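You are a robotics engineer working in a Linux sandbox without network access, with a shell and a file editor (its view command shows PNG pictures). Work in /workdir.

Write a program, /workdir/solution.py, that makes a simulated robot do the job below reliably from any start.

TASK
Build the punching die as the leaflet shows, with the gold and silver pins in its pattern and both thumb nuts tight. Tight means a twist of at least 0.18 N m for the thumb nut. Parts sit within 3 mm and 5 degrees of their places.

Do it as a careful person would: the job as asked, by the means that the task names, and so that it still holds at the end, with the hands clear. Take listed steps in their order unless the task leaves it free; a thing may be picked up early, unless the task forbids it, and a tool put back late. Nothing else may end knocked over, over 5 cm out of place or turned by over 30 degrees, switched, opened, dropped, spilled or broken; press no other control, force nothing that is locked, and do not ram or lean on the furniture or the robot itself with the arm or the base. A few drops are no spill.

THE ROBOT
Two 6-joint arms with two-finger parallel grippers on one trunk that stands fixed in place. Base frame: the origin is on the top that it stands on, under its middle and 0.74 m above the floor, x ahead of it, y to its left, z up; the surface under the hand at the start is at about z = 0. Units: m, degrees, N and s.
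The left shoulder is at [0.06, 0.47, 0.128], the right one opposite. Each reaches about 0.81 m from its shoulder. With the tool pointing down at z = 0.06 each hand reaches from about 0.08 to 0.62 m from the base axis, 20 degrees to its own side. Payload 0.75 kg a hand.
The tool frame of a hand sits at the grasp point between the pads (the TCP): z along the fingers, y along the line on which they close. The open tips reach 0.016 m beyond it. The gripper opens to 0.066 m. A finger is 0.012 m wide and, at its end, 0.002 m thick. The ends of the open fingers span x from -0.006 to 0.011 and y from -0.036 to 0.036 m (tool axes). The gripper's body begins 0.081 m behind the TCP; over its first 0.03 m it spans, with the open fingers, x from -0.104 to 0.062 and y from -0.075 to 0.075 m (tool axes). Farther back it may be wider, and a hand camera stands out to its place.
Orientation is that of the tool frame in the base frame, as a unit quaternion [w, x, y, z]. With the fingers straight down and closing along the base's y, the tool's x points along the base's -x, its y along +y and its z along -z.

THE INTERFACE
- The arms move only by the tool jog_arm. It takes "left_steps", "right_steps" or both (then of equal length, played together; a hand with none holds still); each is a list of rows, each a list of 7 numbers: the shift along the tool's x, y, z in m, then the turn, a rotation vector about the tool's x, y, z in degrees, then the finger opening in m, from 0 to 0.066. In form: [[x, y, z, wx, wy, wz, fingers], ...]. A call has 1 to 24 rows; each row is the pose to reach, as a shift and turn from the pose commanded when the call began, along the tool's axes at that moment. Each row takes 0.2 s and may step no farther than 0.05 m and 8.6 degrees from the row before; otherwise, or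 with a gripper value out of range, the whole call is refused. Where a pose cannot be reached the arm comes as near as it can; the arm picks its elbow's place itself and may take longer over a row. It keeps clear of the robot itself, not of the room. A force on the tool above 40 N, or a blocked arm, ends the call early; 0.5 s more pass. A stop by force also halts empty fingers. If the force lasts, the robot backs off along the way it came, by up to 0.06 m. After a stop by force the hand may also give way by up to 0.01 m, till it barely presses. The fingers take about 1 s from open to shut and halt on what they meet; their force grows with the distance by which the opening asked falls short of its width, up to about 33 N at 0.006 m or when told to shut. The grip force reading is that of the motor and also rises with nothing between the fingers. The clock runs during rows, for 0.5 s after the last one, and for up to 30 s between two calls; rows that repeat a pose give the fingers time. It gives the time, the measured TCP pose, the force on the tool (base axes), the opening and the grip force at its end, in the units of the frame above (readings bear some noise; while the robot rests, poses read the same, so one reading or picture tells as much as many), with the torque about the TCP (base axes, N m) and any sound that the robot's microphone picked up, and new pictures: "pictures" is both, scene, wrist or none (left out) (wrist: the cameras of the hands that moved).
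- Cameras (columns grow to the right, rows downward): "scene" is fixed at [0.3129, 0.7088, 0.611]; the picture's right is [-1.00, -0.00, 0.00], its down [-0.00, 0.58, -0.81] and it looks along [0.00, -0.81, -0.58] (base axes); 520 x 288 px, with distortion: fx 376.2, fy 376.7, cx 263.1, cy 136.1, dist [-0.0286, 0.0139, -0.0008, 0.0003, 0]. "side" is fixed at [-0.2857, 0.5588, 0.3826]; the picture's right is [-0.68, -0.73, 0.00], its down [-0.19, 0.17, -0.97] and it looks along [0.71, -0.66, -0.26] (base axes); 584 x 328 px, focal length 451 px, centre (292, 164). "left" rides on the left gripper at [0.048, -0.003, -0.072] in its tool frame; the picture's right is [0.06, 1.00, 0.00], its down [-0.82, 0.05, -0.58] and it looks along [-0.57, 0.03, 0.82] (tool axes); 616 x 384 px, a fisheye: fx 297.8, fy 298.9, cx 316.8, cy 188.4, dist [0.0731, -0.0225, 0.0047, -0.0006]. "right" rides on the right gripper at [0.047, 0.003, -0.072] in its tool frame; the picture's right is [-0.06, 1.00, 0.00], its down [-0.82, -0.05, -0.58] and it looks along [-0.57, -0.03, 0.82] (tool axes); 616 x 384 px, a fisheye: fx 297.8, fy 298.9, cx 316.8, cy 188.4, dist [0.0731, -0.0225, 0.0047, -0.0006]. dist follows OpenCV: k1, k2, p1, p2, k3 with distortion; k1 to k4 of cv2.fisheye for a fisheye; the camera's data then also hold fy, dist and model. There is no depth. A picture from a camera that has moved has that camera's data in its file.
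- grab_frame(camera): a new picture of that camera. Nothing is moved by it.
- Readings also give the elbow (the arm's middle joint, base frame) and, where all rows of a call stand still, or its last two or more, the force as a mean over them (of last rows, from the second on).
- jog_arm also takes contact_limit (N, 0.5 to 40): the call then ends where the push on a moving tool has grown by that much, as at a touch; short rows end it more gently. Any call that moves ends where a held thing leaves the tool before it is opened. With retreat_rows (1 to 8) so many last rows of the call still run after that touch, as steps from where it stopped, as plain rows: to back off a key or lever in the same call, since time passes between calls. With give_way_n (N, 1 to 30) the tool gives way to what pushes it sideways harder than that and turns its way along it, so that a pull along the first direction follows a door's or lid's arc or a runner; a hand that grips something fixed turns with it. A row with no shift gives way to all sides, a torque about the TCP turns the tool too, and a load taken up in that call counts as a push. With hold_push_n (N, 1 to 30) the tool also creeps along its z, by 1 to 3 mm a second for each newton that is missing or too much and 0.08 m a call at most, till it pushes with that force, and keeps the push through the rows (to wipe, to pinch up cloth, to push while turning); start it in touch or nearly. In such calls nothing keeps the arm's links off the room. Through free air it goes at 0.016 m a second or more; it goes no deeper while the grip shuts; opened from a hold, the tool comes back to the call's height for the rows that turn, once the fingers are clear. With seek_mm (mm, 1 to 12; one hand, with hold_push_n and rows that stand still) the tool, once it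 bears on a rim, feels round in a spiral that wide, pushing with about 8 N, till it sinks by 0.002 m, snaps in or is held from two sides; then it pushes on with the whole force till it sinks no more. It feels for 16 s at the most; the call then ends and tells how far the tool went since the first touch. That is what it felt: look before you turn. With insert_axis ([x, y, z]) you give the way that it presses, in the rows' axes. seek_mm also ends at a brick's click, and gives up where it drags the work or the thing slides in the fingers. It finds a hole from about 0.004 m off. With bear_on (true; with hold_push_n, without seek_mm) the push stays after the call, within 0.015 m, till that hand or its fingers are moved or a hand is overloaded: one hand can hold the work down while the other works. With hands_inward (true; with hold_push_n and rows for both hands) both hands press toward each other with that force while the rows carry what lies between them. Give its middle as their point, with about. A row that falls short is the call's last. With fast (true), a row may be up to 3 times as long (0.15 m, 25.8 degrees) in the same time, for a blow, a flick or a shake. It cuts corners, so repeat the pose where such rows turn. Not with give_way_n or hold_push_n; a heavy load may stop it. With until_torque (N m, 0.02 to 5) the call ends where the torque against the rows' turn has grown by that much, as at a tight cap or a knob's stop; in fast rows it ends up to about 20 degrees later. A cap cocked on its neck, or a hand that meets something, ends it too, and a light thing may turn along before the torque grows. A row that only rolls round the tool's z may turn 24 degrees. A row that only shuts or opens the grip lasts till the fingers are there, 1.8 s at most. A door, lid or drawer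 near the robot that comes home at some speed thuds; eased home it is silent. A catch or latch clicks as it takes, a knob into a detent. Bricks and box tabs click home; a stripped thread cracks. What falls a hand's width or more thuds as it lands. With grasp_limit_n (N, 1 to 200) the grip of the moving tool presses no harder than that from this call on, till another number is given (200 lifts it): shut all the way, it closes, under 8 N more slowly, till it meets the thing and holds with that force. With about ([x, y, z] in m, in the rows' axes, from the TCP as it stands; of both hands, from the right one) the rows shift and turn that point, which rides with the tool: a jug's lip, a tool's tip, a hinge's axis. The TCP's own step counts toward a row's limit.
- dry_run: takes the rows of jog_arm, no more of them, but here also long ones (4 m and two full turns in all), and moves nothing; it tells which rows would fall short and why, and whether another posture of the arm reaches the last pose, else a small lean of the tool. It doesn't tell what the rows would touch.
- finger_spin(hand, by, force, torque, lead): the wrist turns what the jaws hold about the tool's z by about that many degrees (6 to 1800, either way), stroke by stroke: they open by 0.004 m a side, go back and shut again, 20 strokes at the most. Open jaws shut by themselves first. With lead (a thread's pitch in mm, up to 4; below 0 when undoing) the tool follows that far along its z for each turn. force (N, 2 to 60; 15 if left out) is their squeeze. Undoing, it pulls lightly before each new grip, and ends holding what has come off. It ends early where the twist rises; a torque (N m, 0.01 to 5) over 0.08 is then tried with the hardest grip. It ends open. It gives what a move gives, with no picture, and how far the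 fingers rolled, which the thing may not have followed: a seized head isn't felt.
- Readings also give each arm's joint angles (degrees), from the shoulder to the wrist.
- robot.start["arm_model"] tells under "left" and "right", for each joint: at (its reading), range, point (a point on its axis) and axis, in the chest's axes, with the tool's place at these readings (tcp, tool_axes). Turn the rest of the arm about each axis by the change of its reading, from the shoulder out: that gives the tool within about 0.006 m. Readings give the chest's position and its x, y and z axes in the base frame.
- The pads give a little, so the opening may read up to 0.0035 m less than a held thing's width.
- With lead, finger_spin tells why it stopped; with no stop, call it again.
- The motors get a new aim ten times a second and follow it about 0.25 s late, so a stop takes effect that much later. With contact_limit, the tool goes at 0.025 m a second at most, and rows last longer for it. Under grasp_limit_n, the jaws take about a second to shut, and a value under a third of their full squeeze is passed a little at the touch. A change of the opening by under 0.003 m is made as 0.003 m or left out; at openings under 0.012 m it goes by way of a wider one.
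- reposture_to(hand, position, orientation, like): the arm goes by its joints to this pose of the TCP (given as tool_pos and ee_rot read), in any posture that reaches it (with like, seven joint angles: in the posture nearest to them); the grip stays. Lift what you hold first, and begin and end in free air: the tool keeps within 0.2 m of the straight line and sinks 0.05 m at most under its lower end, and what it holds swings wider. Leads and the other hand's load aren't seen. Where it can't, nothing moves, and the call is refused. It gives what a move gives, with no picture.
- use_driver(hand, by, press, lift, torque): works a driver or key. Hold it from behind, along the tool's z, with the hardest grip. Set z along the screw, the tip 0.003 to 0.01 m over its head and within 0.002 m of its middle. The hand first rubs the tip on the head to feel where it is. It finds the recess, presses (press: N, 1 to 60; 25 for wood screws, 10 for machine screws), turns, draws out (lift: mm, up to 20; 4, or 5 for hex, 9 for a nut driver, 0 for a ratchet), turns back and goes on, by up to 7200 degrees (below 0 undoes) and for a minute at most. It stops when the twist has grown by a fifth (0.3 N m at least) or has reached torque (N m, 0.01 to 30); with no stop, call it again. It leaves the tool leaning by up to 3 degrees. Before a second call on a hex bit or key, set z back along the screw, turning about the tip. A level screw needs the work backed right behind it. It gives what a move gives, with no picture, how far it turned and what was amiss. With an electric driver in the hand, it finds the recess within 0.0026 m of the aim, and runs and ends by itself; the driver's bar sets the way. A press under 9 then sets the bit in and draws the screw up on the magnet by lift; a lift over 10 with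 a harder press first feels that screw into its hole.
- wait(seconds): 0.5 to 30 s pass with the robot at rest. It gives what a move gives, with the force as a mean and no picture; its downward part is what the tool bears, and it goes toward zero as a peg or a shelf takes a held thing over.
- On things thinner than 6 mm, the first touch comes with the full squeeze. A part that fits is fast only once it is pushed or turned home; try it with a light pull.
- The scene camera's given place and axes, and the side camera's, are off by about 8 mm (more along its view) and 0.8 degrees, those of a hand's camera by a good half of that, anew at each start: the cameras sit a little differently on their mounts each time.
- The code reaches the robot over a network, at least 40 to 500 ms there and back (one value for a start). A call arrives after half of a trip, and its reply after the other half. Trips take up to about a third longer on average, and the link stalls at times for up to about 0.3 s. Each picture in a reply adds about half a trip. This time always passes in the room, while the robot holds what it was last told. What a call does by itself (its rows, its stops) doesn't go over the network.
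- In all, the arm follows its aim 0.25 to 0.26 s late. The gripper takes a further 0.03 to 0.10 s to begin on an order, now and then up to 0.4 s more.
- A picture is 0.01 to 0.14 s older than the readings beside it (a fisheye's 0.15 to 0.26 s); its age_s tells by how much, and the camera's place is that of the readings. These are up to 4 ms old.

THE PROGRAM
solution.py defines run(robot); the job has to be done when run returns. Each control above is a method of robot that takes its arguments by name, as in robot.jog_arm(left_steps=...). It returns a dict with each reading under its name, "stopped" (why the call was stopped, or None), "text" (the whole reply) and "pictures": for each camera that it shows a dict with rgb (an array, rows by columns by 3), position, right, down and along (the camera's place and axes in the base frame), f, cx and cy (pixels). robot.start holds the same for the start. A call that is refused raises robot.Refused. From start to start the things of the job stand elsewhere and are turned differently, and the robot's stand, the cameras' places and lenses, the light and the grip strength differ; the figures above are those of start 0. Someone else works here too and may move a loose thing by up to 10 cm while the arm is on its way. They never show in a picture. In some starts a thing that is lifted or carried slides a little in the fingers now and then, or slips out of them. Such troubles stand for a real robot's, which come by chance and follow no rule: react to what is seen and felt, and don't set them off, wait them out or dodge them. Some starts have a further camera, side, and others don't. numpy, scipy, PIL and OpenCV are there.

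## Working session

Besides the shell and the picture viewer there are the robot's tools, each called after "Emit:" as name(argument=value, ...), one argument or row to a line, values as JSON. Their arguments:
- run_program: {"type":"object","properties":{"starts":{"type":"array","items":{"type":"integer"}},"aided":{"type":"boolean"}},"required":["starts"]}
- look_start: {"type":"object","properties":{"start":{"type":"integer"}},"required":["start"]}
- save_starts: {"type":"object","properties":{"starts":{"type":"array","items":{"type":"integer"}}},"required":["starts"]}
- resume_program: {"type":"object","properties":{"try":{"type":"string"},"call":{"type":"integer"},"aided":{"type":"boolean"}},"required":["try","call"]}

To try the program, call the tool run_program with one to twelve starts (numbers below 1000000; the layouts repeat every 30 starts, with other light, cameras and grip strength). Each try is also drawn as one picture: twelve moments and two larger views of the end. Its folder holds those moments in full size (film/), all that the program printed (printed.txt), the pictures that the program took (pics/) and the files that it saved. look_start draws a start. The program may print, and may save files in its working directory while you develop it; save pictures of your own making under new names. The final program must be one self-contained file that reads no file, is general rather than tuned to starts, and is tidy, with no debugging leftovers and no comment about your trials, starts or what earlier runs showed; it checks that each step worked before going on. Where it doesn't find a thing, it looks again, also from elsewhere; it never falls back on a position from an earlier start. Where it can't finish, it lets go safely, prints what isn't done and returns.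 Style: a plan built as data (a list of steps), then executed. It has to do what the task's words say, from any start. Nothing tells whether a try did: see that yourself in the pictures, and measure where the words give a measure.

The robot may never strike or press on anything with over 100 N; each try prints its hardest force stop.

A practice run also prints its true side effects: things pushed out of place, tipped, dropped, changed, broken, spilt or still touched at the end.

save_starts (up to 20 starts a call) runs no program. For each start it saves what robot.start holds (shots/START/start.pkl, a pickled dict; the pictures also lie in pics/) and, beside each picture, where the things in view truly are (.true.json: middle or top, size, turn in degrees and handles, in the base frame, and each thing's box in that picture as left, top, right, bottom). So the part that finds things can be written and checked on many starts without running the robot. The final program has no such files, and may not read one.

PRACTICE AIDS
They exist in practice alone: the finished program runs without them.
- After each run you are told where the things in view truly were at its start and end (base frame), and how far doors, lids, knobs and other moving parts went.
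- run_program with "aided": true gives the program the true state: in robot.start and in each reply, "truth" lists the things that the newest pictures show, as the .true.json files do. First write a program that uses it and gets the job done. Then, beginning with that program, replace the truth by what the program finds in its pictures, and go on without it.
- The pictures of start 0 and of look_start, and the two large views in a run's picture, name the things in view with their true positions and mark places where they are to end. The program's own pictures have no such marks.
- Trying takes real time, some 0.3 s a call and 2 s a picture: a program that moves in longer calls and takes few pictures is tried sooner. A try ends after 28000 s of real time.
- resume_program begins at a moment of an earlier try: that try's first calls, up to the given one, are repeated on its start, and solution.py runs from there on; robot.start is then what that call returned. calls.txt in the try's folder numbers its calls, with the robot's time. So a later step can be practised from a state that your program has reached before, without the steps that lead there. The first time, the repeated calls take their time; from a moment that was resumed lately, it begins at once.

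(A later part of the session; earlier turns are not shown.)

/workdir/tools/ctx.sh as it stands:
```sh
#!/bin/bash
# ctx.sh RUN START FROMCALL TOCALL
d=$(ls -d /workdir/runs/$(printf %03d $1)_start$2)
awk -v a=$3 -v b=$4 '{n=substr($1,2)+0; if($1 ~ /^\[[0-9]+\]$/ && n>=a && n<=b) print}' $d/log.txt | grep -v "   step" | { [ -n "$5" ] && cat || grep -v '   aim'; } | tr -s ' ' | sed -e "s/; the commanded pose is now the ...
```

```bash
cd /workdir && for a in "8 108 135" "9 110 130" "6 238 250" "5 258 281"; do echo "== $a"; W=150 tools/ctx.sh 22 $a | grep -v '\] TEXT'; done
```

```text
== 8 108 135
[108] fit#39 spacer:0.91 prior 0.3 n 113
[108] held [ 0.21 -0.08 4.41] [-0.06 -0.09 -0.06] w 23.9
[108] thread spacer 0.17 [ 52.89 17.26 104.75 2.74 57.62 -5.12]
[110] fit#40 die:0.93 spacer:0.68 prior 0.7 n 277
[110] fit#41 spacer:0.87 prior 0.3 n 113
[110] held [ 0.33 -0.09 4.34] [ 0.11 -0.01 -0.07] w 23.9
[112] fit#42 die:0.95 prior 1.4 n 156
[113] dip 12.01 told 10.01 left 2.59
[114] fit#43 spacer:0.87 prior 0.3 n 113
[114] held [ 0.28 -0.12 4.34] [-0.06 -0.04 -0.01] w 23.9
[114] dipped 0 [-0.17 0.22 -4.36]
[116] dip 4.82 told 2.82 left 2.58
[117] dip 4.82 told 5.4 left 0.37
[117] seated 0.37
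[120] fit#44 die:0.82 spacer:0.73 prior 1.8 n 321
[120] mounted 0.73 [-0.32 -0.12 -1.46 -0. -0. 0. ]
[120] STEP 12 mount guide bar right die 0 92 23 t 229.8 real 200.17 04:02:33
[120] pick guide bar 0.75 [ 31.31 20.55 100.28 2.93 59. 22.54]
[122] fit#45 guide :0.98 prior 1.8 n 211
[124] fit#46 guide :0.98 prior 0.9 n 210
[125] dip 15.19 told 13.19 left 2.92
[126] dip 15.19 told 16.12 left -1.22
[127] fit#47 guide :0.98 prior 0.9 n 211
[127] closed in [ 0.07 -0.5 1.09 0.02 0.41 0.01]
[128] grip 29.6
[130] fit#48 guide :0.98 prior 0.2 n 211
[130] held [-0.14 -0.06 5.91] [ 0.02 -0.07 -0.17 0.02 -0.04 0.15] w 29.6
[130] thread guide bar 0.91 [ 61.17 35.32 73.12 2.58 71.87 -27.36]
[132] fit#49 die:0.88 prior 1.0 n 99
[132] fit#50 guide :0.94 prior 0.2 n 212
[132] held [-0.14 -0.1 5.95] [-0. 0. 0.14 -0. -0.07 -0.07] w 29.6
[135] dip 9.32 told 7.32 left -0.38
== 9 110 130
[110] dip 12.79 told 13.79 left 1.38
[111] fit#42 spacer:0.82 prior 0.5 n 110
[111] held [ 1.24 -0.12 4.81] [-0.04 -0.01 -0.14] w 23.8
[111] dipped 0 [-0.28 0.77 -5.58]
[113] dip 3.57 told 1.57 left 3.05
[114] dip 3.57 told 4.62 left 1.39
[115] dip 3.57 told 6.01 left 0.68
[115] seated 0.68
[118] fit#43 die:0.87 spacer:0.75 prior 1.7 n 311
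[118] mounted 0.75 [-0.22 0.02 -1.45 -0. -0. 0. ]
[118] STEP 12 mount guide bar right die 0 92 23 t 232.1 real 204.71 04:02:16
[118] pick guide bar 0.93 [ 41.4 1.09 129.75 -0.66 47.79 27.93]
[120] fit#44 guide :0.98 prior 1.0 n 198
[122] fit#45 guide :0.98 prior 0.5 n 196
[123] dip 14.31 told 12.31 left 2.57
[124] dip 14.31 told 14.88 left 0.13
[125] fit#46 guide :0.98 prior 0.4 n 206
[125] closed in [-0.44 -0.82 -0.16 -0.22 -0.07 0.04]
[126] grip 29.7
[127] STOP stopped in row 6 (right hand): the held thing left the tool
[127] TROUBLE the right arm stopped early (stopped in row 6 (right hand): the held thing left the tool)
== 6 238 250
[239] fit#76 die:0.88 guide :0.96 buffer:0.70 prior 1.9 n 338
[239] mounted 0.7 [-0.14 0.13 -1.93 -0.01 -0. -0. ]
[239] STEP 15 mount pin carrier right die 0 92 57 t 450.2 real 393.16 04:05:00
[239] pick pin carrier 0.71 [ 26.18 5.57 124.07 1.85 51.35 21.33]
[241] fit#77 pin ca:0.95 prior 0.8 n 205
[243] fit#78 pin ca:0.95 prior 0.6 n 198
[244] dip 12.55 told 10.55 left 2.99
[245] dip 12.55 told 13.54 left -0.53
[246] fit#79 pin ca:0.93 prior 1.0 n 208
[246] closed in [ 0.02 0.09 0.59 0.08 0.79 -0.26]
[247] grip 25.5
[248] STOP stopped in row 6 (right hand): the held thing left the tool
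[248] TROUBLE the right arm stopped early (stopped in row 6 (right hand): the held thing left the tool)
== 5 258 281
[263] dip 13.4 told 11.4 left 3.01
[264] dip 13.4 told 14.42 left -0.46
[265] fit#91 pin ca:0.94 prior 0.8 n 207
[265] closed in [-1.49 -0.57 0.43 1.12 0.43 -0.15]
[266] grip 25.5
[268] fit#92 pin ca:0.96 prior 0.3 n 206
[268] held [1.9 0.08 4.54] [ 0.12 0.16 0.23 0.13 -0.22 -0.12] w 25.5
[268] thread pin carrier 0.95 [ 62.21 34.59 68.64 -1.39 78.48 -28.37]
[269] STOP stopped in row 13 (right hand): the held thing left the tool
[269] TROUBLE the right arm stopped early (stopped in row 13 (right hand): the held thing left the tool)
[275] fit#93 pin ca:0.73 prior 1.6 n 238
[275] fit#94 pin ca:0.84 prior 1.0 n 192
[277] fit#95 pin ca:0.68 prior 1.0 n 382
[277] pick pin carrier 19.51 [ 48.72 12.43 114.58 -0.09 55.01 -109.53]
[279] fit#96 pin ca:0.82 prior 9.3 n 207
[280] STOP stopped in row 7 (right hand): the force on the tool passed its limit at 52 N (the readings are from after the stop)
[280] TROUBLE the right arm stopped early (stopped in row 7 (right hand): the force on the tool passed its limit at 52 N (the readings are from after 
```

```bash
cd /workdir && wc -l src/*.py && cat src/a_geom.py
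```

```text
  112 src/a_geom.py
  223 src/b_shape.py
  233 src/c_map.py
   56 src/d_kit.py
  223 src/e_arm.py
  392 src/f_job.py
   76 src/z_dev.py
 1315 total
"""Build the punching die of the leaflet with two soft arms and their hand cameras.

Lengths are in mm and angles in degrees; only the calls to the robot use metres.
A pose is a 4 x 4 matrix, a twist is a small shift followed by a rotation vector.
"""
import re

import cv2
import numpy as np
from scipy.spatial.transform import Rotation

DEG = np.pi / 180


class Trouble(Exception):
    """A step cannot be finished."""


# ---------------------------------------------------------------- poses

def pose(place=(0, 0, 0), axes=np.eye(3)):
    T = np.eye(4)
    T[:3, :3], T[:3, 3] = axes, place
    return T


def twist(x):
    return pose(x[:3], cv2.Rodrigues(np.asarray(x[3:], float) * DEG)[0])


def untwist(T):
    return np.r_[T[:3, 3], Rotation.from_matrix(T[:3, :3]).as_rotvec(degrees=True)]


def shift(x=0, y=0, z=0):
    return pose((x, y, z))


def turn(x=0, y=0, z=0):
    return twist((0, 0, 0, x, y, z))


def flat(x, y, z, yaw=0):
    return twist((x, y, z, 0, 0, yaw))


def yaw_of(T):
    return np.arctan2(T[1, 0], T[0, 0]) / DEG


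def lean_of(T):
    return np.arccos(np.clip(T[2, 2], -1, 1)) / DEG


def inverse(T):
    return pose(-T[:3, :3].T @ T[:3, 3], T[:3, :3].T)


def carry(T, points):
    return np.asarray(points, float) @ T[:3, :3].T + T[:3, 3]


def adjoint(T):
    """Matrix that takes a twist of frame T to the same motion in T's parent frame."""
    A = np.zeros((6, 6))
    A[:3, :3] = A[3:, 3:] = T[:3, :3]
    A[:3, 3:] = np.cross(T[:3, 3], T[:3, :3].T).T * DEG
    return A


def between(start, end, part):
    axes = (start @ twist(untwist(inverse(start) @ end) * part))[:3, :3]
    return pose(start[:3, 3] + (end[:3, 3] - start[:3, 3]) * part, axes)


DOWN = turn(y=180)


# ---------------------------------------------------------------- the arm's links

UPPER_ARM, FOREARM, WRIST_TO_TOOL = np.array([59.55, 0, 300]), 300, 200
LINKS = ((shift(), 2), (shift(), 1), (shift(*UPPER_ARM) @ turn(y=-90), 1),
         (shift(x=FOREARM), 0), (shift(), 1), (shift(), 0))
FLANGE = shift(x=WRIST_TO_TOOL) @ turn(y=90)
JOINT_RANGE = np.array([[-170, -100, 18, -170, 8, -168], [170, 68, 172, 170, 122, 168]])


def chain(shoulder, angles):
    """The tool's pose, and the twist that each joint gives it per degree."""
    T, twists = shift(*shoulder), []
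    for (link, axis), angle in zip(LINKS, angles):
        T = T @ link @ turn(*np.eye(3)[axis] * angle)
        twists.append(np.r_[np.cross(T[:3, 3], T[:3, axis]) * DEG, T[:3, axis]])
    return T @ FLANGE, np.array(twists).T


def joint_angles(shoulder, T):
    """Angles, elbow up, that put the tool at T; None beyond the arm's length."""
    wrist = T[:3, 3] - T[:3, 2] * WRIST_TO_TOOL - shoulder
    upper, span = np.linalg.norm(UPPER_ARM), np.linalg.norm(wrist)
    if not 100 < span < upper + FOREARM:
        return None
    bend = np.arccos((span ** 2 - upper ** 2 - FOREARM ** 2) / (2 * upper * FOREARM)) / DEG
    rise = np.arccos((span ** 2 + upper ** 2 - FOREARM ** 2) / (2 * upper * span)) / DEG
    crank = np.arctan2(UPPER_ARM[0], UPPER_ARM[2]) / DEG
    yaw = np.arctan2(wrist[1], wrist[0]) / DEG
    lift = np.arccos(wrist[2] / span) / DEG - rise - crank
    forearm = turn(z=yaw) @ turn(y=lift + bend + crank - 90)
    rest = (inverse(forearm) @ T @ inverse(FLANGE))[:3, :3]
    return np.r_[yaw, lift, bend + crank, Rotation.from_matrix(rest).as_euler('XYX', degrees=True)]
```

```bash
cd /workdir && cat src/e_arm.py
```

```text
# ---------------------------------------------------------------- the arms

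CAMERA_MOUNTS = {'left': (47.4, -2.9, -71.9, -28.11, -26.41, 83.63),
                 'right': (47.6, 2.8, -71.9, -26.88, -28.55, 90.2)}
JOINT_SCATTER = np.array([0.08, 0.12, 0.18, 0.1, 0.16, 0.14])
SHOULDER = np.eye(6)[1]
OPEN = 66
MAST = 186                     # the robot lets no hand nearer than this to its own axis


class Arm:
    """An arm with friction in its joints: each joint is told to go a lead beyond where it shall stop."""

    def __init__(self, robot, world, name):
        self.robot, self.world, self.name = robot, world, name
        self.side = 1 if name == 'left' else -1
        self.joints = Joints(world, (60, 470 * self.side, 128))
        self.hand = Frame(world, self.joints, shift())
        self.camera = Frame(world, self.hand, twist(CAMERA_MOUNTS[name]))
        world.loosen(self.camera, (3, 3, 5, 0.4, 0.4, 0.4))
        self.leads = np.array([[-0.14, -2.45, -0.8, -0.18, -0.25, -0.15], [0.14, -0.1, 0.15, 0.18, 0.25, 0.25]])
        self.read(robot.start)
        strays = self.effect(self.hand.pose()[:3, 3]) / np.array([[6], [6], [3]])
        certainty = np.diag(np.array([1.5, 1.3, 1.3, 2.5, 2, 2]) ** -2) + strays.T @ strays
        world.doubt[self.joints.index, self.joints.index] = np.linalg.inv(certainty)
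        self.told, self.grip = self.joints.angles.copy(), OPEN
        self.in_step, self.last_look = False, None

    def read(self, reply):
        """Take in a reply; the tool's pose refines the coarse joint readings."""
        axes = Rotation.from_quat(np.roll(reply[self.name + '_ee_rot'], -1)).as_matrix()
        tool = pose(np.array(reply[self.name + '_tool_pos']) * 1000, axes)
        angles = np.delete(reply[self.name + '_joint angles'], 2) * (-self.side, 1, 1, -self.side, 1, -self.side)
        T, twists = chain(self.joints.shoulder, angles)
        effect, miss = adjoint(inverse(T)) @ twists, untwist(inverse(T) @ tool)
        self.joints.angles = angles + np.linalg.solve(effect.T @ effect + 2 * np.eye(6), effect.T @ miss)
        self.opening = reply[self.name + '_grip_width'] * 1000
        if np.abs(miss).max() > 3: log('BAD READ', miss)  #D
        return reply

    def angles_for(self, T):
        """Joint readings at which the hand truly is at T; None if it cannot get there."""
        angles = joint_angles(self.joints.shoulder, T @ inverse(self.hand.offset))
        if angles is not None and np.hypot(*carry(T, [(0, 0, 0), (0, 0, -WRIST_TO_TOOL)]).T[:2]).min() > MAST:
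            angles -= self.joints.offset
            if ((angles > JOINT_RANGE[0]) & (angles < JOINT_RANGE[1])).all():
                return angles
        return None

    def reach(self, T):
        angles = self.angles_for(T)
        if angles is None:
            raise Trouble(f'a place is beyond the reach of the {self.name} arm')
        return angles

    def get_in_step(self):
        """Give an absolute order, so that later relative rows start from a known pose."""
        self.told = self.joints.angles + self.leads.mean(0)
        T = chain(self.joints.shoulder, self.told)[0]
        x, y, z, w = Rotation.from_matrix(T[:3, :3]).as_quat().tolist()
        self.read(self.robot.reposture_to(hand=self.name, position=(T[:3, 3] / 1000).tolist(),
                                          orientation=[w, x, y, z]))
        self.in_step = True

    def play(self, orders, **options):
        """Send joint orders as rows."""
        rows, before = [], self.told
        for order in orders:
            move = untwist(inverse(chain(self.joints.shoulder, before)[0]) @ chain(self.joints.shoulder, order)[0])
            count = int(max(np.linalg.norm(move[:3]) / 45, np.linalg.norm(move[3:]) / 8)) + 1
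            rows.extend(np.linspace(before, order, count + 1)[1:])
            before = order
        for first in range(0, len(rows), 24):
            batch, origin = rows[first:first + 24], inverse(chain(self.joints.shoulder, self.told)[0])
            moves = [untwist(origin @ chain(self.joints.shoulder, row)[0]) for row in batch]
            steps = [[*(m[:3] / 1000).tolist(), *m[3:].tolist(), float(self.grip) / 1000] for m in moves]
            before = self.joints.angles  #D
            reply = self.read(self.robot.jog_arm(**{self.name + '_steps': steps}, pictures='none', **options))
            self.told = batch[-1]
            MOVES.append(dict(hand=self.name, before=before, rows=batch, after=self.joints.angles, grip=self.grip, w=self.opening, call=self.robot.count, t=reply['time_s'], F=reply[self.name + '_ft_force'], held=[t.kind.name for t in self.world.things if t.base is self.hand]))  #D
            if reply['stopped'] or 'out of reach' in reply['text']:
                log('STOP', reply['stopped'])  #D
                self.told, self.in_step = self.joints.angles.copy(), False
                raise Trouble(f'the {self.name} arm stopped early ({reply["stopped"] or "out of reach"})')

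    def follow(self, path, free=True):
        """Run along a list of joint angles; in free air, learn the leads from where that ends."""
        at, way, orders = self.joints.angles, np.zeros(6), []
        for angles in path:
            moves = np.abs(angles - at) > 0.03
            way, at = np.where(moves, np.sign(angles - at), way), np.where(moves, angles, at)
            orders.append(at + self.leads.mean(0) + way * np.ptp(self.leads, axis=0) / 2)
        self.play(orders + orders[-1:])
        MOVES[-1].update(way=way, goal=at, free=free, leads=self.leads.copy())  #D
        if free and self.in_step:
            lesson = np.clip(at - self.joints.angles, -0.6, 0.6) * 0.3
            self.leads += [lesson * (way < 0), lesson * (way > 0)]

    def straight(self, start, end, pace):
        """Joint angles along a straight line, about pace mm apart and closer toward its end."""
        move = untwist(inverse(start) @ end)
        count = int(max(np.linalg.norm(move[:3]) / pace, np.linalg.norm(move[3:]) / 6) * 1.3) + 1
        return [self.reach(between(start, end, part)) for part in eased(count)]

    def slide(self, goal, pace=10, free=True):
        self.follow(self.straight(self.hand.pose(), goal, pace), free)

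    def raised(self, T, level):
        """T lifted to a level, and drawn toward the shoulder as far as the reach demands."""
        T = shift(z=max(level - T[2, 3], 0)) @ T
        inward = np.append((self.joints.shoulder - T[:3, 3])[:2], 0)
        for part in np.arange(0, 0.5, 0.01):
            angles = self.angles_for(shift(*inward * part) @ T)
            if angles is not None and angles[2] > JOINT_RANGE[0, 2] + 10:
                return shift(*inward * part) @ T
        raise Trouble(f'the {self.name} arm cannot get over the work')

    def travel(self, goal, level):
        """Up to a level, across by the joints, and down to the goal."""
        start = self.hand.pose()
        up, over = self.raised(start, level), self.raised(goal, level)
        path = self.straight(start, up, 20) if up[2, 3] > start[2, 3] + 2 else []
        a, b = self.angles_for(up), self.angles_for(over)
        count = int(max(np.linalg.norm((up - over)[:3, 3]) / 25, np.abs(b - a).max() / 7) * 1.3) + 1
        path += [a + (b - a) * part for part in eased(count)]
        if over[2, 3] > goal[2, 3]:
            path += self.straight(over, goal, 20)
        self.follow(path)
        if not self.in_step:
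            self.get_in_step()

    def effect(self, point):
        """How a point that rides with the hand moves per degree of each joint."""
        twists = self.joints.sway()
        return twists[:3] + np.cross(twists[3:].T, point).T * DEG

    def hover(self, goal, height):
        """The pose from which a dip by that height leads to the goal."""
        arm_length = np.linalg.norm((goal[:3, 3] - self.joints.shoulder)[:2])
        angles = self.reach(goal) + self.joints.offset - SHOULDER * height / arm_length / DEG
        return chain(self.joints.shoulder, angles)[0] @ self.hand.offset

    def aim(self, goal, points, within, height, tries):
        """Hover so that a dip takes points that ride with the hand to their places at the goal.

        The joints move in small jumps, so only those are moved that are worth their scatter.
        """
        places = carry(goal, points)
        weights = np.r_[np.ones(places.size) / np.sqrt(len(places)), np.multiply((0.6, 0.6, 0.1), within)]
        for _ in range(tries):
            now = self.hand.pose()
            at, slant = carry(now, points), goal[:3, :3] @ untwist(inverse(now) @ goal)[3:]
            effect = np.vstack([*map(self.effect, at), self.joints.sway()[3:]])
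            miss = np.r_[(places - at).ravel(), slant]
            fall, above = -effect[2:-3:3].mean(0), -miss[2:-3:3].mean()
            miss -= effect[:, 1] * above / fall[1]
            effect -= np.outer(effect[:, 1], fall / fall[1])
            log('  aim', miss, above)  #D
            miss[2:-3:3] *= 0.3; effect[2:-3:3] *= 0.3
            miss, effect = miss * weights, effect * weights[:, None]
            if np.linalg.norm(miss[:-3]) < within and np.linalg.norm(miss) < 1.5 * within and above > height - 2:
                return
            scatter, best = ((effect * JOINT_SCATTER) ** 2).sum(0) * 0.3, (np.inf, None)
            for used in np.indices((2, 1, 2, 2, 2, 2)).reshape(6, -1).T:
                step = np.linalg.solve((effect * used).T @ (effect * used) + 0.02 * np.eye(6), used * (miss @ effect))
                best = min(best, (((miss - effect @ step) ** 2).sum() + scatter @ used, step), key=lambda b: b[0])
            step = best[1]
            if not -1.5 < above - fall @ step - height < 3:
                step[1] = (above - fall @ step - height) / fall[1]
            log('     step', step)  #D
            self.follow([self.joints.angles + step])

    def dip(self, depth, slack=0.7, push=4):
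        """Lower the hand by the shoulder alone: the other joints stay stuck, so it does not stray.

        Gives what is left of the depth; a hand that is held up is told to go push mm farther.
        """
        start, fall = self.joints.angles, -self.effect(self.hand.pose()[:3, 3])[2]
        order = start + self.leads.mean(0) + SHOULDER * np.ptp(self.leads, axis=0) / 2
        told = np.linspace(0, depth - 2, int(abs(depth) / 3) + 2)[1:]
        while True:
            self.play([order + SHOULDER * part / fall[1] for part in (*told, told[-1])])
            left = depth - (self.joints.angles - start) @ fall
            log('  dip', depth, 'told', told[-1], 'left', left)  #D
            if left < slack or told[-1] >= depth + push:
                return left
            told = [min(told[-1] + max(left, 1), depth + push)]

    def set_grip(self, opening, **options):
        self.grip = opening
        self.play([self.joints.angles + self.leads.mean(0)] * 2, **options)

    def spin(self, degrees, torque):
        """Turn a nut down; give how far the fingers rolled and whether the twist was reached."""
        reply = self.read(self.robot.finger_spin(hand=self.name, by=float(degrees), torque=torque, lead=PITCH))
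        self.told, self.in_step, self.grip = self.joints.angles.copy(), False, OPEN
        rolled = re.search(r'fingers rolled: (-?[\d.]+)', reply['text'])
        log('spin keys', [k for k in reply if not k.startswith(('left', 'right'))], reply[self.name + '_moment'])  #D
        return float(rolled[1]) if rolled else 0, 'twist' in (reply['stopped'] or '')

    def view(self):
        """Take a picture. The hand's unexplained error is partly new wherever it has moved."""
        still = {self.name + '_steps': [[0, 0, 0, 0, 0, 0, float(self.grip) / 1000]]}
        picture = self.read(self.robot.jog_arm(**still, pictures='wrist'))['pictures'][self.name]
        now, keep = self.hand.pose(), 0
        if self.last_look is not None:
            move = untwist(inverse(self.last_look) @ now)
            keep = 0.98 * np.exp(-np.linalg.norm(move[:3]) / 400 - np.linalg.norm(move[3:]) / 150)
        self.hand.offset, self.last_look = twist(untwist(self.hand.offset) * keep), now
        self.world.fade(self.hand, keep)
        self.world.loosen(self.hand, np.sqrt(1 - keep ** 2) * np.array([1, 1, 1, 0.25, 0.25, 0.25]))
        view = View(picture, self.camera)
        view.mask_fingers(self.opening)
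        view.call = self.robot.count; view.opening = self.opening  #D
        return view


def eased(count):
    """Parts of a way, with a soft start and stop."""
    parts = np.arange(1, count + 1) / count
    return parts - np.sin(2 * np.pi * parts) / (4 * np.pi)
```

```bash
cd /workdir && cat src/d_kit.py
```

```text
# ---------------------------------------------------------------- the kit

class Kind:
    """Shape, outer size and colour of a kind of thing; tips is how high over its foot it is gripped."""

    def __init__(self, name, shape, size, colour, tips=0):
        self.name, self.shape, self.colour, self.tips = name, shape, colour, tips
        self.length, self.width, self.height = size
        self.round = self.length == self.width
        self.play = 0.6 if self.width < 15 else 1 if self.round else 1.8

    def fits(self, opening):
        """Whether shut fingers that read this opening can be holding such a thing."""
        return abs(opening - self.width + 1) < 3


POSTS = {'left': 121.9, 'right': -121.9}          # along the die, whose x points to the robot's left
POST_TOP, PITCH = 92, 1.25
PIN_HOLES = (3.5 - np.arange(8)) * 25.4
RACK_HOLES = (3.5 - np.arange(8)) * 36


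def ring_kind(name, radius, bore, height, chamfer, colour, tips, hub=0):
    shape = Shape(cylinders=[(0, 0, radius, hub, height, chamfer, chamfer)], rims=[(0, 0, bore, height - chamfer)])
    return Kind(name, shape, (2 * radius, 2 * radius, height), colour, tips)


def bar_kind(name, width, height, post_hole, pin_hole, colour, tips):
    holes = [(x, 0, post_hole, height) for x in POSTS.values()]
    holes += [(x, 0, pin_hole, height) for x in PIN_HOLES if pin_hole]
    shape = Shape([(273.8, width, 0, height)], **{'rims' if colour == 'black' else 'holes': holes})
    return Kind(name, shape, (273.8, width, height), colour, tips)


def pin_kind(name, length, colour):
    shape = Shape(cylinders=[(0, 0, 3, 0, length - 10, 0.6, 0), (0, 0, 6.4, length - 10, length, 0, 0.6)])
    return Kind(name, shape, (12.8, 12.8, length), colour, length - 8)


DIE = Kind('die', Shape([(283.8, 72, 0, 18)], [(x, 0, 4, 18, POST_TOP, 0, 1) for x in POSTS.values()],
                        [(x, 0, 3.1, 18) for x in PIN_HOLES]), (284, 72, 18), 'grey')
TRAY = Kind('tray', Shape([(168, 108, 0, 10)]), (168, 108, 10), 'wood')
RACK = Kind('rack', Shape([(290, 48, 0, 6), (290, 32, 6, 30)]), (290, 48, 15), 'wood')
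GUIDE_BAR = bar_kind('guide bar', 30, 14, 4.3, 3.3, 'light', 3)
PIN_CARRIER = bar_kind('pin carrier', 26, 8, 4.2, 3.1, 'black', 1)
PRESSURE_BAR = bar_kind('pressure bar', 24, 8, 4.5, 0, 'blue', 1)
SPACER = ring_kind('spacer', 12.55, 4.6, 5, 0.65, 'wood', 0.6)
BUFFER = ring_kind('buffer', 10.55, 4.55, 20, 1, 'red', 9)
NUT = ring_kind('thumb nut', 13.8, 4.2, 14, 0, 'black', 5, hub=4.3)
GOLD_PIN, SILVER_PIN = pin_kind('gold pin', 51, 'wood'), pin_kind('silver pin', 47, 'grey')
BARS, PINS = (GUIDE_BAR, PIN_CARRIER, PRESSURE_BAR), (GOLD_PIN, SILVER_PIN)
RAIL_TOP, RACK_FLOOR = 12, 6
ON_TRAY = [(kind, shift(x, y, z)) for kind, x, z in ((SPACER, -60, 18), (BUFFER, 0, 10), (NUT, 60, 10))
           for y in (30, -30)]
```

```bash
cd /workdir && cat src/f_job.py
```

```text
# ---------------------------------------------------------------- seeing

SEEN = 0.45                    # share of a thing's outline that has to lie on edges
OVER_ALL = POST_TOP + 22       # what travels keeps above this height
ON_TABLE = np.array([1, 1, 0.02, 0.005, 0.005, 1])
SEATED = np.array([0.3, 0.3, 0.1, 0.4, 0.4, 0])
PADS = shift(3, 0, 12)         # where the pads bear, in the tool frame

# Places of the hand (x, y, z, yaw) from which the left or the right camera overlooks the table.
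LOOKOUTS = {'left': ((265, 150, 290, 0), (215, 230, 260, 0), (350, 170, 260, 0), (170, 130, 270, 0)),
            'right': ((265, -150, 290, 0), (330, -365, 290, 90), (380, -170, 250, 0), (170, -130, 270, 0))}


class Bench:
    """The arms, the things on the table, and the ways to look at them."""

    def __init__(self, robot):
        self.world = world = World()
        self.arms = {name: Arm(robot, world, name) for name in ('left', 'right')}
        self.one = {kind: Thing(world, kind) for kind in (DIE, TRAY, RACK, *BARS)}
        self.die, self.tray, self.rack = self.one[DIE], self.one[TRAY], self.one[RACK]
        riders = [Thing(world, kind, self.tray, offset) for kind, offset in ON_TRAY]
        riders += [Thing(world, GOLD_PIN, self.rack, shift(x, 0, RACK_FLOOR - 2)) for x in RACK_HOLES]
        for thing in riders:
            world.loosen(thing, SEATED + (0, 0, 2 * (thing.kind in PINS), 0, 0, 0))

    def riders(self, base):
        return [base] + [thing for thing in self.world.things if thing.rides_on(base) and thing is not base]

    def match(self, view, things, need=SEEN):
        """Fit things to a view; the map keeps the result only if the first of them is there."""
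        saved = self.world.save()
        snap(self, view, things)  #D
        shares = self.world.fit(view, things)
        overlay(self, view, things, shares, saved)  #D
        if shares[0] < need:
            self.world.restore(saved)
            return {}
        return dict(zip(things, shares))

    def wake(self, hand):
        """Find out how the camera sits on the hand, from the fingers in its picture."""
        arm = self.arms[hand]
        arm.get_in_step()
        fingers = Thing(self.world, Kind('fingers', finger_shape(arm.opening), (0, 0, 0), ''), arm.hand)
        if not self.match(arm.view(), [fingers]):
            raise Trouble(f'the {hand} camera does not show its fingers')
        self.world.things.remove(fingers)

    def make_way(self, arm):
        for other in self.arms.values():
            if other is not arm and other.hand.pose()[1, 3] * other.side < 350:
                other.travel(flat(240, 400 * other.side, 200, 0) @ DOWN, 200)

    def spot(self, view, thing):
        """Look for a long thing anywhere in a view. One view says little about tilts, so doubt is kept."""
        before, was_known, best = self.world.save(), thing.known, (0.6, None)
        group, heading = self.riders(thing), yaw_of(thing.pose()) if thing.known else 90
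        for guess in candidates(view, thing.kind, RAIL_TOP * (thing.kind in BARS), 3):
            ways = sorted((guess, guess @ turn(z=180)), key=lambda T: -np.cos((yaw_of(T) - heading) * DEG))
            for T in ways[:1 + (thing is self.tray and not was_known)]:
                self.world.put(thing, None, T, ON_TABLE * (60, 60, 1, 1, 1, 20))
                self.world.anchor(view, thing, 4)
                rough = self.world.doubt.copy()
                snap(self, view, group)  #D
                shares = self.world.fit(view, group)
                overlay(self, view, group, shares, before)  #D
                share = (shares[0] + np.median(shares)) / 2
                if share > best[0]:
                    self.world.doubt = rough
                    self.world.anchor(view, thing, 1.5)
                    best = share, self.world.save()
                self.world.restore(before)
            if best[0] > 0.8:
                break
        thing.known = was_known
        if best[1]:
            self.world.restore(best[1])
            for member in group:
                member.known = True
        return best[1] is not None

    def overlook(self, arm, thing):
        """A pose of the hand from which its camera has the whole length of a thing in view."""
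        x, y = thing.pose()[:2, 3]
        ways = [arm.raised(flat(x, y, 260, yaw_of(thing.pose()) + side) @ shift(-35) @ DOWN, 0) for side in (-90, 90)
                if arm.angles_for(flat(250, 200 * arm.side, 200, yaw_of(thing.pose()) + side) @ DOWN) is not None]
        return min(ways, key=lambda T: abs(arm.reach(T)[5]))

    def find(self, hand, kind, first=0):
        """Look from one place after another until a long thing has been seen from end to end."""
        arm, thing = self.arms[hand], self.one[kind]
        places = [flat(*place) @ DOWN for place in np.roll(LOOKOUTS[hand], -first, 0)]
        self.make_way(arm)
        for place in [None] * thing.known + places:
            for closer in (place is None, True):
                arm.travel(self.overlook(arm, thing) if closer else place, OVER_ALL + 60)
                view = arm.view()
                if not self.spot(view, thing):
                    break
                ends = carry(thing.pose(), [(x * kind.length / 2, 0, kind.height) for x in (-1, 1)])
                if closer or view.shows(view.pixels(ends)).all():
                    return view
        raise Trouble(f'the {kind.name} is nowhere to be seen')

    def learn_arm(self, hand):
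        """See the die from several sides: how it seems to move tells the errors of the joint readings."""
        arm = self.arms[hand]
        self.find(hand, DIE)
        for x, y, z, yaw in ((40, 35, 210, 0), (170, 0, 170, -70), (110, 30, 135, 10)):
            arm.travel(self.die.pose() @ flat(x * arm.side, y, z, yaw * arm.side - 90) @ DOWN, OVER_ALL)
            self.observe(arm, self.die, (0.1, 4))
            log('learn', arm.joints.offset, untwist(self.die.pose())[[0, 1, 5]])  #D

    def sort_pins(self):
        """Tell the gold pins in the rack from the silver ones: they are longer, so their heads stand higher."""
        pins = self.riders(self.rack)[1:]
        for along, ahead in ((-70, -40), (70, -40), (-30, 10), (30, 10), (-120, -60), (120, -60)):
            arm = self.arms['left' if along > 0 else 'right']
            x, y, _ = carry(self.rack.pose(), (along, 0, 0))
            self.make_way(arm)
            arm.travel(arm.raised(shift(x + ahead, y, 190) @ DOWN, 0), OVER_ALL)
            self.observe(arm, self.rack, (2, 8))
            pins.sort(key=lambda pin: pin.offset[2, 3])
            log('heights', np.array([pin.offset[2, 3] for pin in self.riders(self.rack)[1:]]))  #D
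            if along > 0 and pins[4].offset[2, 3] - pins[3].offset[2, 3] > 1.8:
                for number, pin in enumerate(pins):
                    pin.kind = SILVER_PIN if number < 4 else GOLD_PIN
                    self.world.put(pin, self.rack, self.rack.pose() @ shift(pin.offset[0, 3], 0, RACK_FLOOR), SEATED)
                return
        raise Trouble('the gold pins cannot be told from the silver ones')

    def observe(self, arm, thing, doubts=(2, 6)):
        """Measure a thing on the table, and all that rides on it, from where the hand is."""
        view = arm.view()
        for doubt in doubts:
            self.world.loosen(thing, ON_TABLE * (doubt, doubt, 1, 1, 1, doubt / 3))
            view.shares = self.match(view, self.riders(thing))
            if view.shares:
                return view
        raise Trouble(f'the {thing.kind.name} is not where it was')

    def measure_held(self, arm, part, view, looseness):
        """Find out how a part lies between the pads; give how far its foot has strayed."""
        ends = feet(part.kind)
        before = carry(part.offset, ends)
        self.world.loosen(part, looseness, arm.hand.pose() @ PADS)
        if not self.match(view, [part]):
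            raise Trouble(f'the {part.kind.name} has slipped')
        log('  held', untwist(inverse(PADS) @ part.offset @ DOWN)[:3], carry(part.offset, ends) - before, 'w', arm.opening)  #D
        return np.linalg.norm(carry(part.offset, ends) - before, axis=1).max()


def feet(kind):
    """The points of a part that have to meet a post or a hole."""
    return [(x, 0, 0) for x in ((0,) if kind.round else POSTS.values())]


# ---------------------------------------------------------------- handling

# Where one try after another aims, along the tool's x and y, in units of the part's play.
FEELERS = ((0, 0), (1, 0), (-1, 0), (0, 0), (2, 0), (-2, 0), (0, 1), (0, -1))


class Job(Bench):
    """The steps of the plan."""

    def room(self, points, but):
        """Distance from points to the nearest thing, other than those left out."""
        return min(thing.kind.shape.distance(carry(inverse(thing.pose()), points))
                   for thing in self.world.things if thing.known and thing not in but)

    def choose(self, arm, options, opening, but, rise):
        """Of (cost, hand pose) pairs, the one with the easiest reach and enough room for the gripper."""
        best, points = (np.inf, None), gripper_points(opening)
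        for cost, T in options:
            angles = arm.angles_for(shift(z=rise) @ T)
            if angles is not None and arm.angles_for(T) is not None:
                cost += max(50 - angles[2], 0) + abs(angles[5]) / 30
                if cost < best[0]:
                    cost += 3 * max(8 - self.room(carry(T, points), but), 0)
                    best = min(best, (cost, T), key=lambda pair: pair[0])
        return best

    def grip_for(self, arm, part):
        """The cost of the best grip on a part, and the hand's pose for it."""
        kind = part.kind
        options = [(lean / 2, part.pose() @ shift(z=kind.tips + 4) @ turn(z=yaw) @ turn(y=-lean) @ DOWN
                    @ inverse(PADS) @ shift(3 * (kind is NUT)))
                   for yaw in range(0, 360, 15 if kind.round else 180) for lean in (0, 10, 20)[:1 + 2 * (kind in PINS)]]
        return self.choose(arm, options, kind.width + 12, (part, part.base), 40)

    def look_at(self, arm, part, doubts):
        """Measure a part that lies somewhere, along with what it lies on."""
        if self.observe(arm, part.base or part, doubts).shares[part] < SEEN:
            raise Trouble(f'the {part.kind.name} is not where it was')

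    def close_in(self, arm, part):
        """Bring the open fingers round a part."""
        kind = part.kind
        cost, hold = self.grip_for(arm, part)
        if hold is None:
            raise Trouble(f'the {kind.name} is beyond the reach of the {arm.name} arm')
        log('pick', kind.name, cost, arm.angles_for(hold))  #D
        grip, height = inverse(part.pose()) @ hold, kind.height - kind.tips + 4
        self.make_way(arm)
        arm.grip = OPEN
        arm.travel(shift(z=height + 20) @ hold, OVER_ALL + 16)
        self.look_at(arm, part, (2, 6))
        arm.grip = kind.width + 12
        arm.slide(arm.hover(part.pose() @ grip, height))
        self.look_at(arm, part, (0.2,))
        pads = carry(PADS, [(0, 0, 0)] if kind.round else [(-25, 0, 0), (25, 0, 0)])
        arm.aim(part.pose() @ grip, pads, 0.8, height, 6)
        arm.dip((arm.hand.pose() - part.pose() @ grip)[2, 3], push=2)
        self.look_at(arm, part, (0.2,))
        log('closed in', untwist(inverse(grip) @ inverse(part.pose()) @ arm.hand.pose()))  #D

    def pick(self, arm, part):
        kind = part.kind
        self.close_in(arm, part)
        arm.set_grip(0)
        log('grip', arm.opening)  #D
        if not kind.fits(arm.opening):
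            raise Trouble(f'the fingers missed the {kind.name}')
        lies = inverse(arm.hand.pose()) @ part.pose()
        centred = shift(y=-carry(lies, (0, 0, kind.tips + 4))[1]) @ lies
        self.world.put(part, arm.hand, arm.hand.pose() @ centred, (0.7, 0.4, 0.5, 1, 1, 1), arm.hand.pose() @ PADS)
        arm.slide(shift(z=40) @ arm.hand.pose(), free=False)
        if kind not in PINS:
            self.measure_held(arm, part, arm.view(), (0.3, 0.1, 0.3, 0.2, 0.5, 0.2))

    def travel_with(self, arm, part, goal):
        """Carry a part over everything to where the hand is at the goal."""
        arm.travel(goal, OVER_ALL + (goal - goal @ part.offset)[2, 3])

    def let_go(self, arm, part, base, T, sigmas):
        arm.set_grip(part.kind.width + 10)
        self.world.put(part, base, T, sigmas)
        arm.slide(shift(z=max(30, OVER_ALL - arm.hand.pose()[2, 3])) @ arm.hand.pose(), free=False)

    def set_down(self, arm, part):
        """Put a ring on the table where both hands can get at it."""
        spots = [shift(x, y) for x in range(210, 400, 10) for y in range(-90, 100, 15)]
        spots = [T for T in spots if all(a.angles_for(shift(z=90) @ T @ DOWN) is not None for a in self.arms.values())]
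        spot = max(spots, key=lambda T: min(self.room(carry(T, [(0, 0, 5)]), [part]), 45)
                   - abs(T[1, 3]) / 20 - T[0, 3] / 50)
        options = [(0, spot @ turn(z=yaw) @ inverse(part.offset)) for yaw in range(0, 360, 15)]
        hold = self.choose(arm, options, part.kind.width + 10, [part], 50)[1]
        self.travel_with(arm, part, arm.hover(hold, 8))
        self.measure_held(arm, part, arm.view(), (1, 0.2, 1, 0.5, 1.5, 0))
        arm.dip(part.pose()[2, 3] + 1.5, push=1)
        log('down', untwist(part.pose()))  #D
        self.let_go(arm, part, None, flat(*part.pose()[:2, 3], 0), ON_TABLE * (1, 1, 1, 1, 1, 0))

    def thread(self, arm, part, onto, target, seat):
        """Get a held part started on its post or in its hole. target() is where its foot comes in."""
        kind = part.kind
        options = [(0, target() @ flat(0, 0, -seat, yaw) @ inverse(part.offset))
                   for yaw in range(0, 360, 15 if kind.round else 180)]
        cost, hold = self.choose(arm, options, kind.width + 10, (part, onto), seat + 25)
        if hold is None:
            raise Trouble(f'the die is beyond the reach of the {arm.name} arm')
        heading = turn(z=yaw_of(inverse(target()) @ hold @ part.offset))
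        log('thread', kind.name, cost, arm.angles_for(hold))  #D

        def goal(*place):
            return target() @ shift(*place) @ heading @ inverse(part.offset)

        ends, sink = feet(kind), min(seat, 5) * 0.6
        for attempt, nudge in enumerate(np.multiply(FEELERS, kind.play)):
            aside = arm.raised(goal(0, 65, 20), 0)
            if attempt:
                arm.travel(aside, aside[2, 3])
            else:
                self.travel_with(arm, part, aside)
            self.measure_held(arm, part, self.observe(arm, self.die), (1, 0.2, 1, 0.5, 1.5, 0.3))
            arm.travel(arm.hover(goal(0, 0, 0), 4), goal(0, 0, 16)[2, 3])
            if kind.round:
                self.observe(arm, self.die, (0.1,))
            arm.aim(goal(0, 0, 0) @ shift(*nudge), carry(part.offset, ends), 0.3 if kind in PINS else 0.45, 3.5, 16)
            arm.dip(carry(inverse(target()) @ part.pose(), ends)[:, 2].max() + 7, slack=3, push=1)
            self.measure_held(arm, part, arm.view(), (0.3, 0.1, 0.3, 0.2, 0.2 if kind in PINS else 1.5, 0.2))
            at = carry(inverse(target()) @ part.pose(), ends)
            log('dipped', attempt, at - ends @ heading[:3, :3].T)  #D
            if at[:, 2].max() < -sink:
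                return goal
        raise Trouble(f'the {kind.name} does not go in')

    def fetch(self, arm, kind):
        """Get a part of that kind into the hand, by way of the other hand if need be."""
        part = min((thing for thing in self.world.things if thing.kind is kind and not thing.rides_on(self.die)),
                   key=lambda thing: np.linalg.norm(thing.pose()[:3, 3] - arm.joints.shoulder)
                   - 1000 * any(thing.rides_on(a.hand) for a in self.arms.values()))
        other = self.arms['left' if arm.name == 'right' else 'right']
        self.part = part
        if not part.known:
            raise Trouble(f'the {kind.name} is lost')
        if not part.rides_on(arm.hand):
            if not part.rides_on(other.hand) and self.grip_for(arm, part)[1] is None:
                self.pick(other, part)
            if part.rides_on(other.hand):
                self.set_down(other, part)
            self.pick(arm, part)
        return part

    def mount(self, kind, hand, onto, x, mouth, seat):
        """Fetch a part, start it at the height of the mouth and lower it to its seat."""
        arm, onto = self.arms[hand], self.one[onto]
        part = self.fetch(arm, kind)
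        if onto is not self.die:
            self.world.loosen(onto, (0.2, 0.2, 0, 0, 0, 0.08))
        goal = self.thread(arm, part, onto, lambda: onto.pose() @ shift(x, 0, mouth), mouth - seat)
        if mouth - seat > 7:
            arm.slide(arm.hover(goal(0, 0, seat - mouth), 3), 6, free=False)
            left = arm.dip((arm.hand.pose() - goal(0, 0, seat - mouth))[2, 3] + 0.5, push=3)
            log('seated', left)  #D
        place = shift(x, 0, onto.offset[2, 3] + seat)
        self.let_go(arm, part, self.die, self.die.pose() @ place, (0.3, 0.3, 2, 0.1, 0.1, 0.05))
        shares = self.observe(arm, self.die).shares
        log('mounted', shares[part], untwist(inverse(place) @ part.offset))  #D
        self.world.put(part, self.die, self.die.pose() @ place, (0.3, 0.3, 0.1, 0.05, 0.05, 0.1))

    def screw(self, hand, down_to, torque):
        """Turn the nut on that hand's post until it is down to a height, or until the twist is reached."""
        arm = self.arms[hand]
        nut, = (part for part in self.riders(self.die) if part.kind is NUT and part.offset[0, 3] * arm.side > 0)
        for _ in range(9):
            self.world.loosen(nut, (0, 0, 0.6, 0, 0, 0))
            self.close_in(arm, nut)
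            turns = (nut.offset[2, 3] - down_to) / PITCH
            log('nut at', nut.offset[2, 3], np.sqrt(self.world.doubt[nut.index, nut.index][2, 2]))  #D
            if turns < 0.2:
                return
            rolled, tight = arm.spin(min(turns, 1.6) * 360, torque)
            nut.nudge(np.array([0, 0, -rolled / 360 * PITCH, 0, 0, 0]))
            log('spun', rolled, tight, untwist(inverse(nut.pose()) @ arm.hand.pose()), arm.opening, arm.joints.angles)  #D
            if tight:
                return
        raise Trouble(f'the {hand} thumb nut does not run down')

    def recover(self):
        """After a mishap: find out what the hands hold, lift them, and find again what has moved."""
        for arm in self.arms.values():
            for part in self.riders(arm.hand)[1:]:
                if not part.kind.fits(arm.opening):
                    self.world.put(part, None, part.pose(), ON_TABLE)
                    part.known = False
            if len(self.riders(arm.hand)) == 1 and arm.grip == 0:
                arm.set_grip(arm.opening + 10)
            here = arm.hand.pose()
            arm.travel(arm.raised(here, OVER_ALL + 50), 0)
        fixture = self.part.base or self.part
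        if fixture in self.one.values():
            self.find('left' if fixture.pose()[1, 3] > 50 else 'right', fixture.kind)

    def stand_clear(self):
        self.make_way(None)


# ---------------------------------------------------------------- the plan

def on_posts(kind, seat):
    return [('mount', kind, hand, DIE, x, POST_TOP, seat) for hand, x in POSTS.items()]


def in_holes(kind, holes):
    return [('mount', kind, 'left' if hole <= 4 else 'right', PIN_CARRIER, PIN_HOLES[hole - 1], 8, 18 - kind.height)
            for hole in holes]


TIGHT = 0.3
PLAN = [('wake', 'left'), ('wake', 'right'),
        ('learn_arm', 'right'), ('find', 'right', GUIDE_BAR, 1), ('find', 'right', PIN_CARRIER, 1),
        ('find', 'right', PRESSURE_BAR, 1), ('find', 'right', RACK, 2),
        ('learn_arm', 'left'), ('find', 'left', TRAY, 1), ('sort_pins',),
        *on_posts(SPACER, 18),
        ('mount', GUIDE_BAR, 'right', DIE, 0, POST_TOP, 23),
        *on_posts(BUFFER, 37),
        ('mount', PIN_CARRIER, 'right', DIE, 0, POST_TOP, 57),
        *in_holes(GOLD_PIN, (1, 3, 8, 6)),
        *in_holes(SILVER_PIN, (7, 5, 2, 4)),
        ('mount', PRESSURE_BAR, 'right', DIE, 0, POST_TOP, 75),
        *on_posts(NUT, 89),
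        ('screw', 'right', 83.8, TIGHT), ('screw', 'left', 75, TIGHT), ('screw', 'right', 75, TIGHT), ('screw', 'left', 75, TIGHT),
        ('stand_clear',)]


def run(robot):
    job = Job(robot)
    for step in PLAN:
        getattr(job, step[0])(*step[1:])
```

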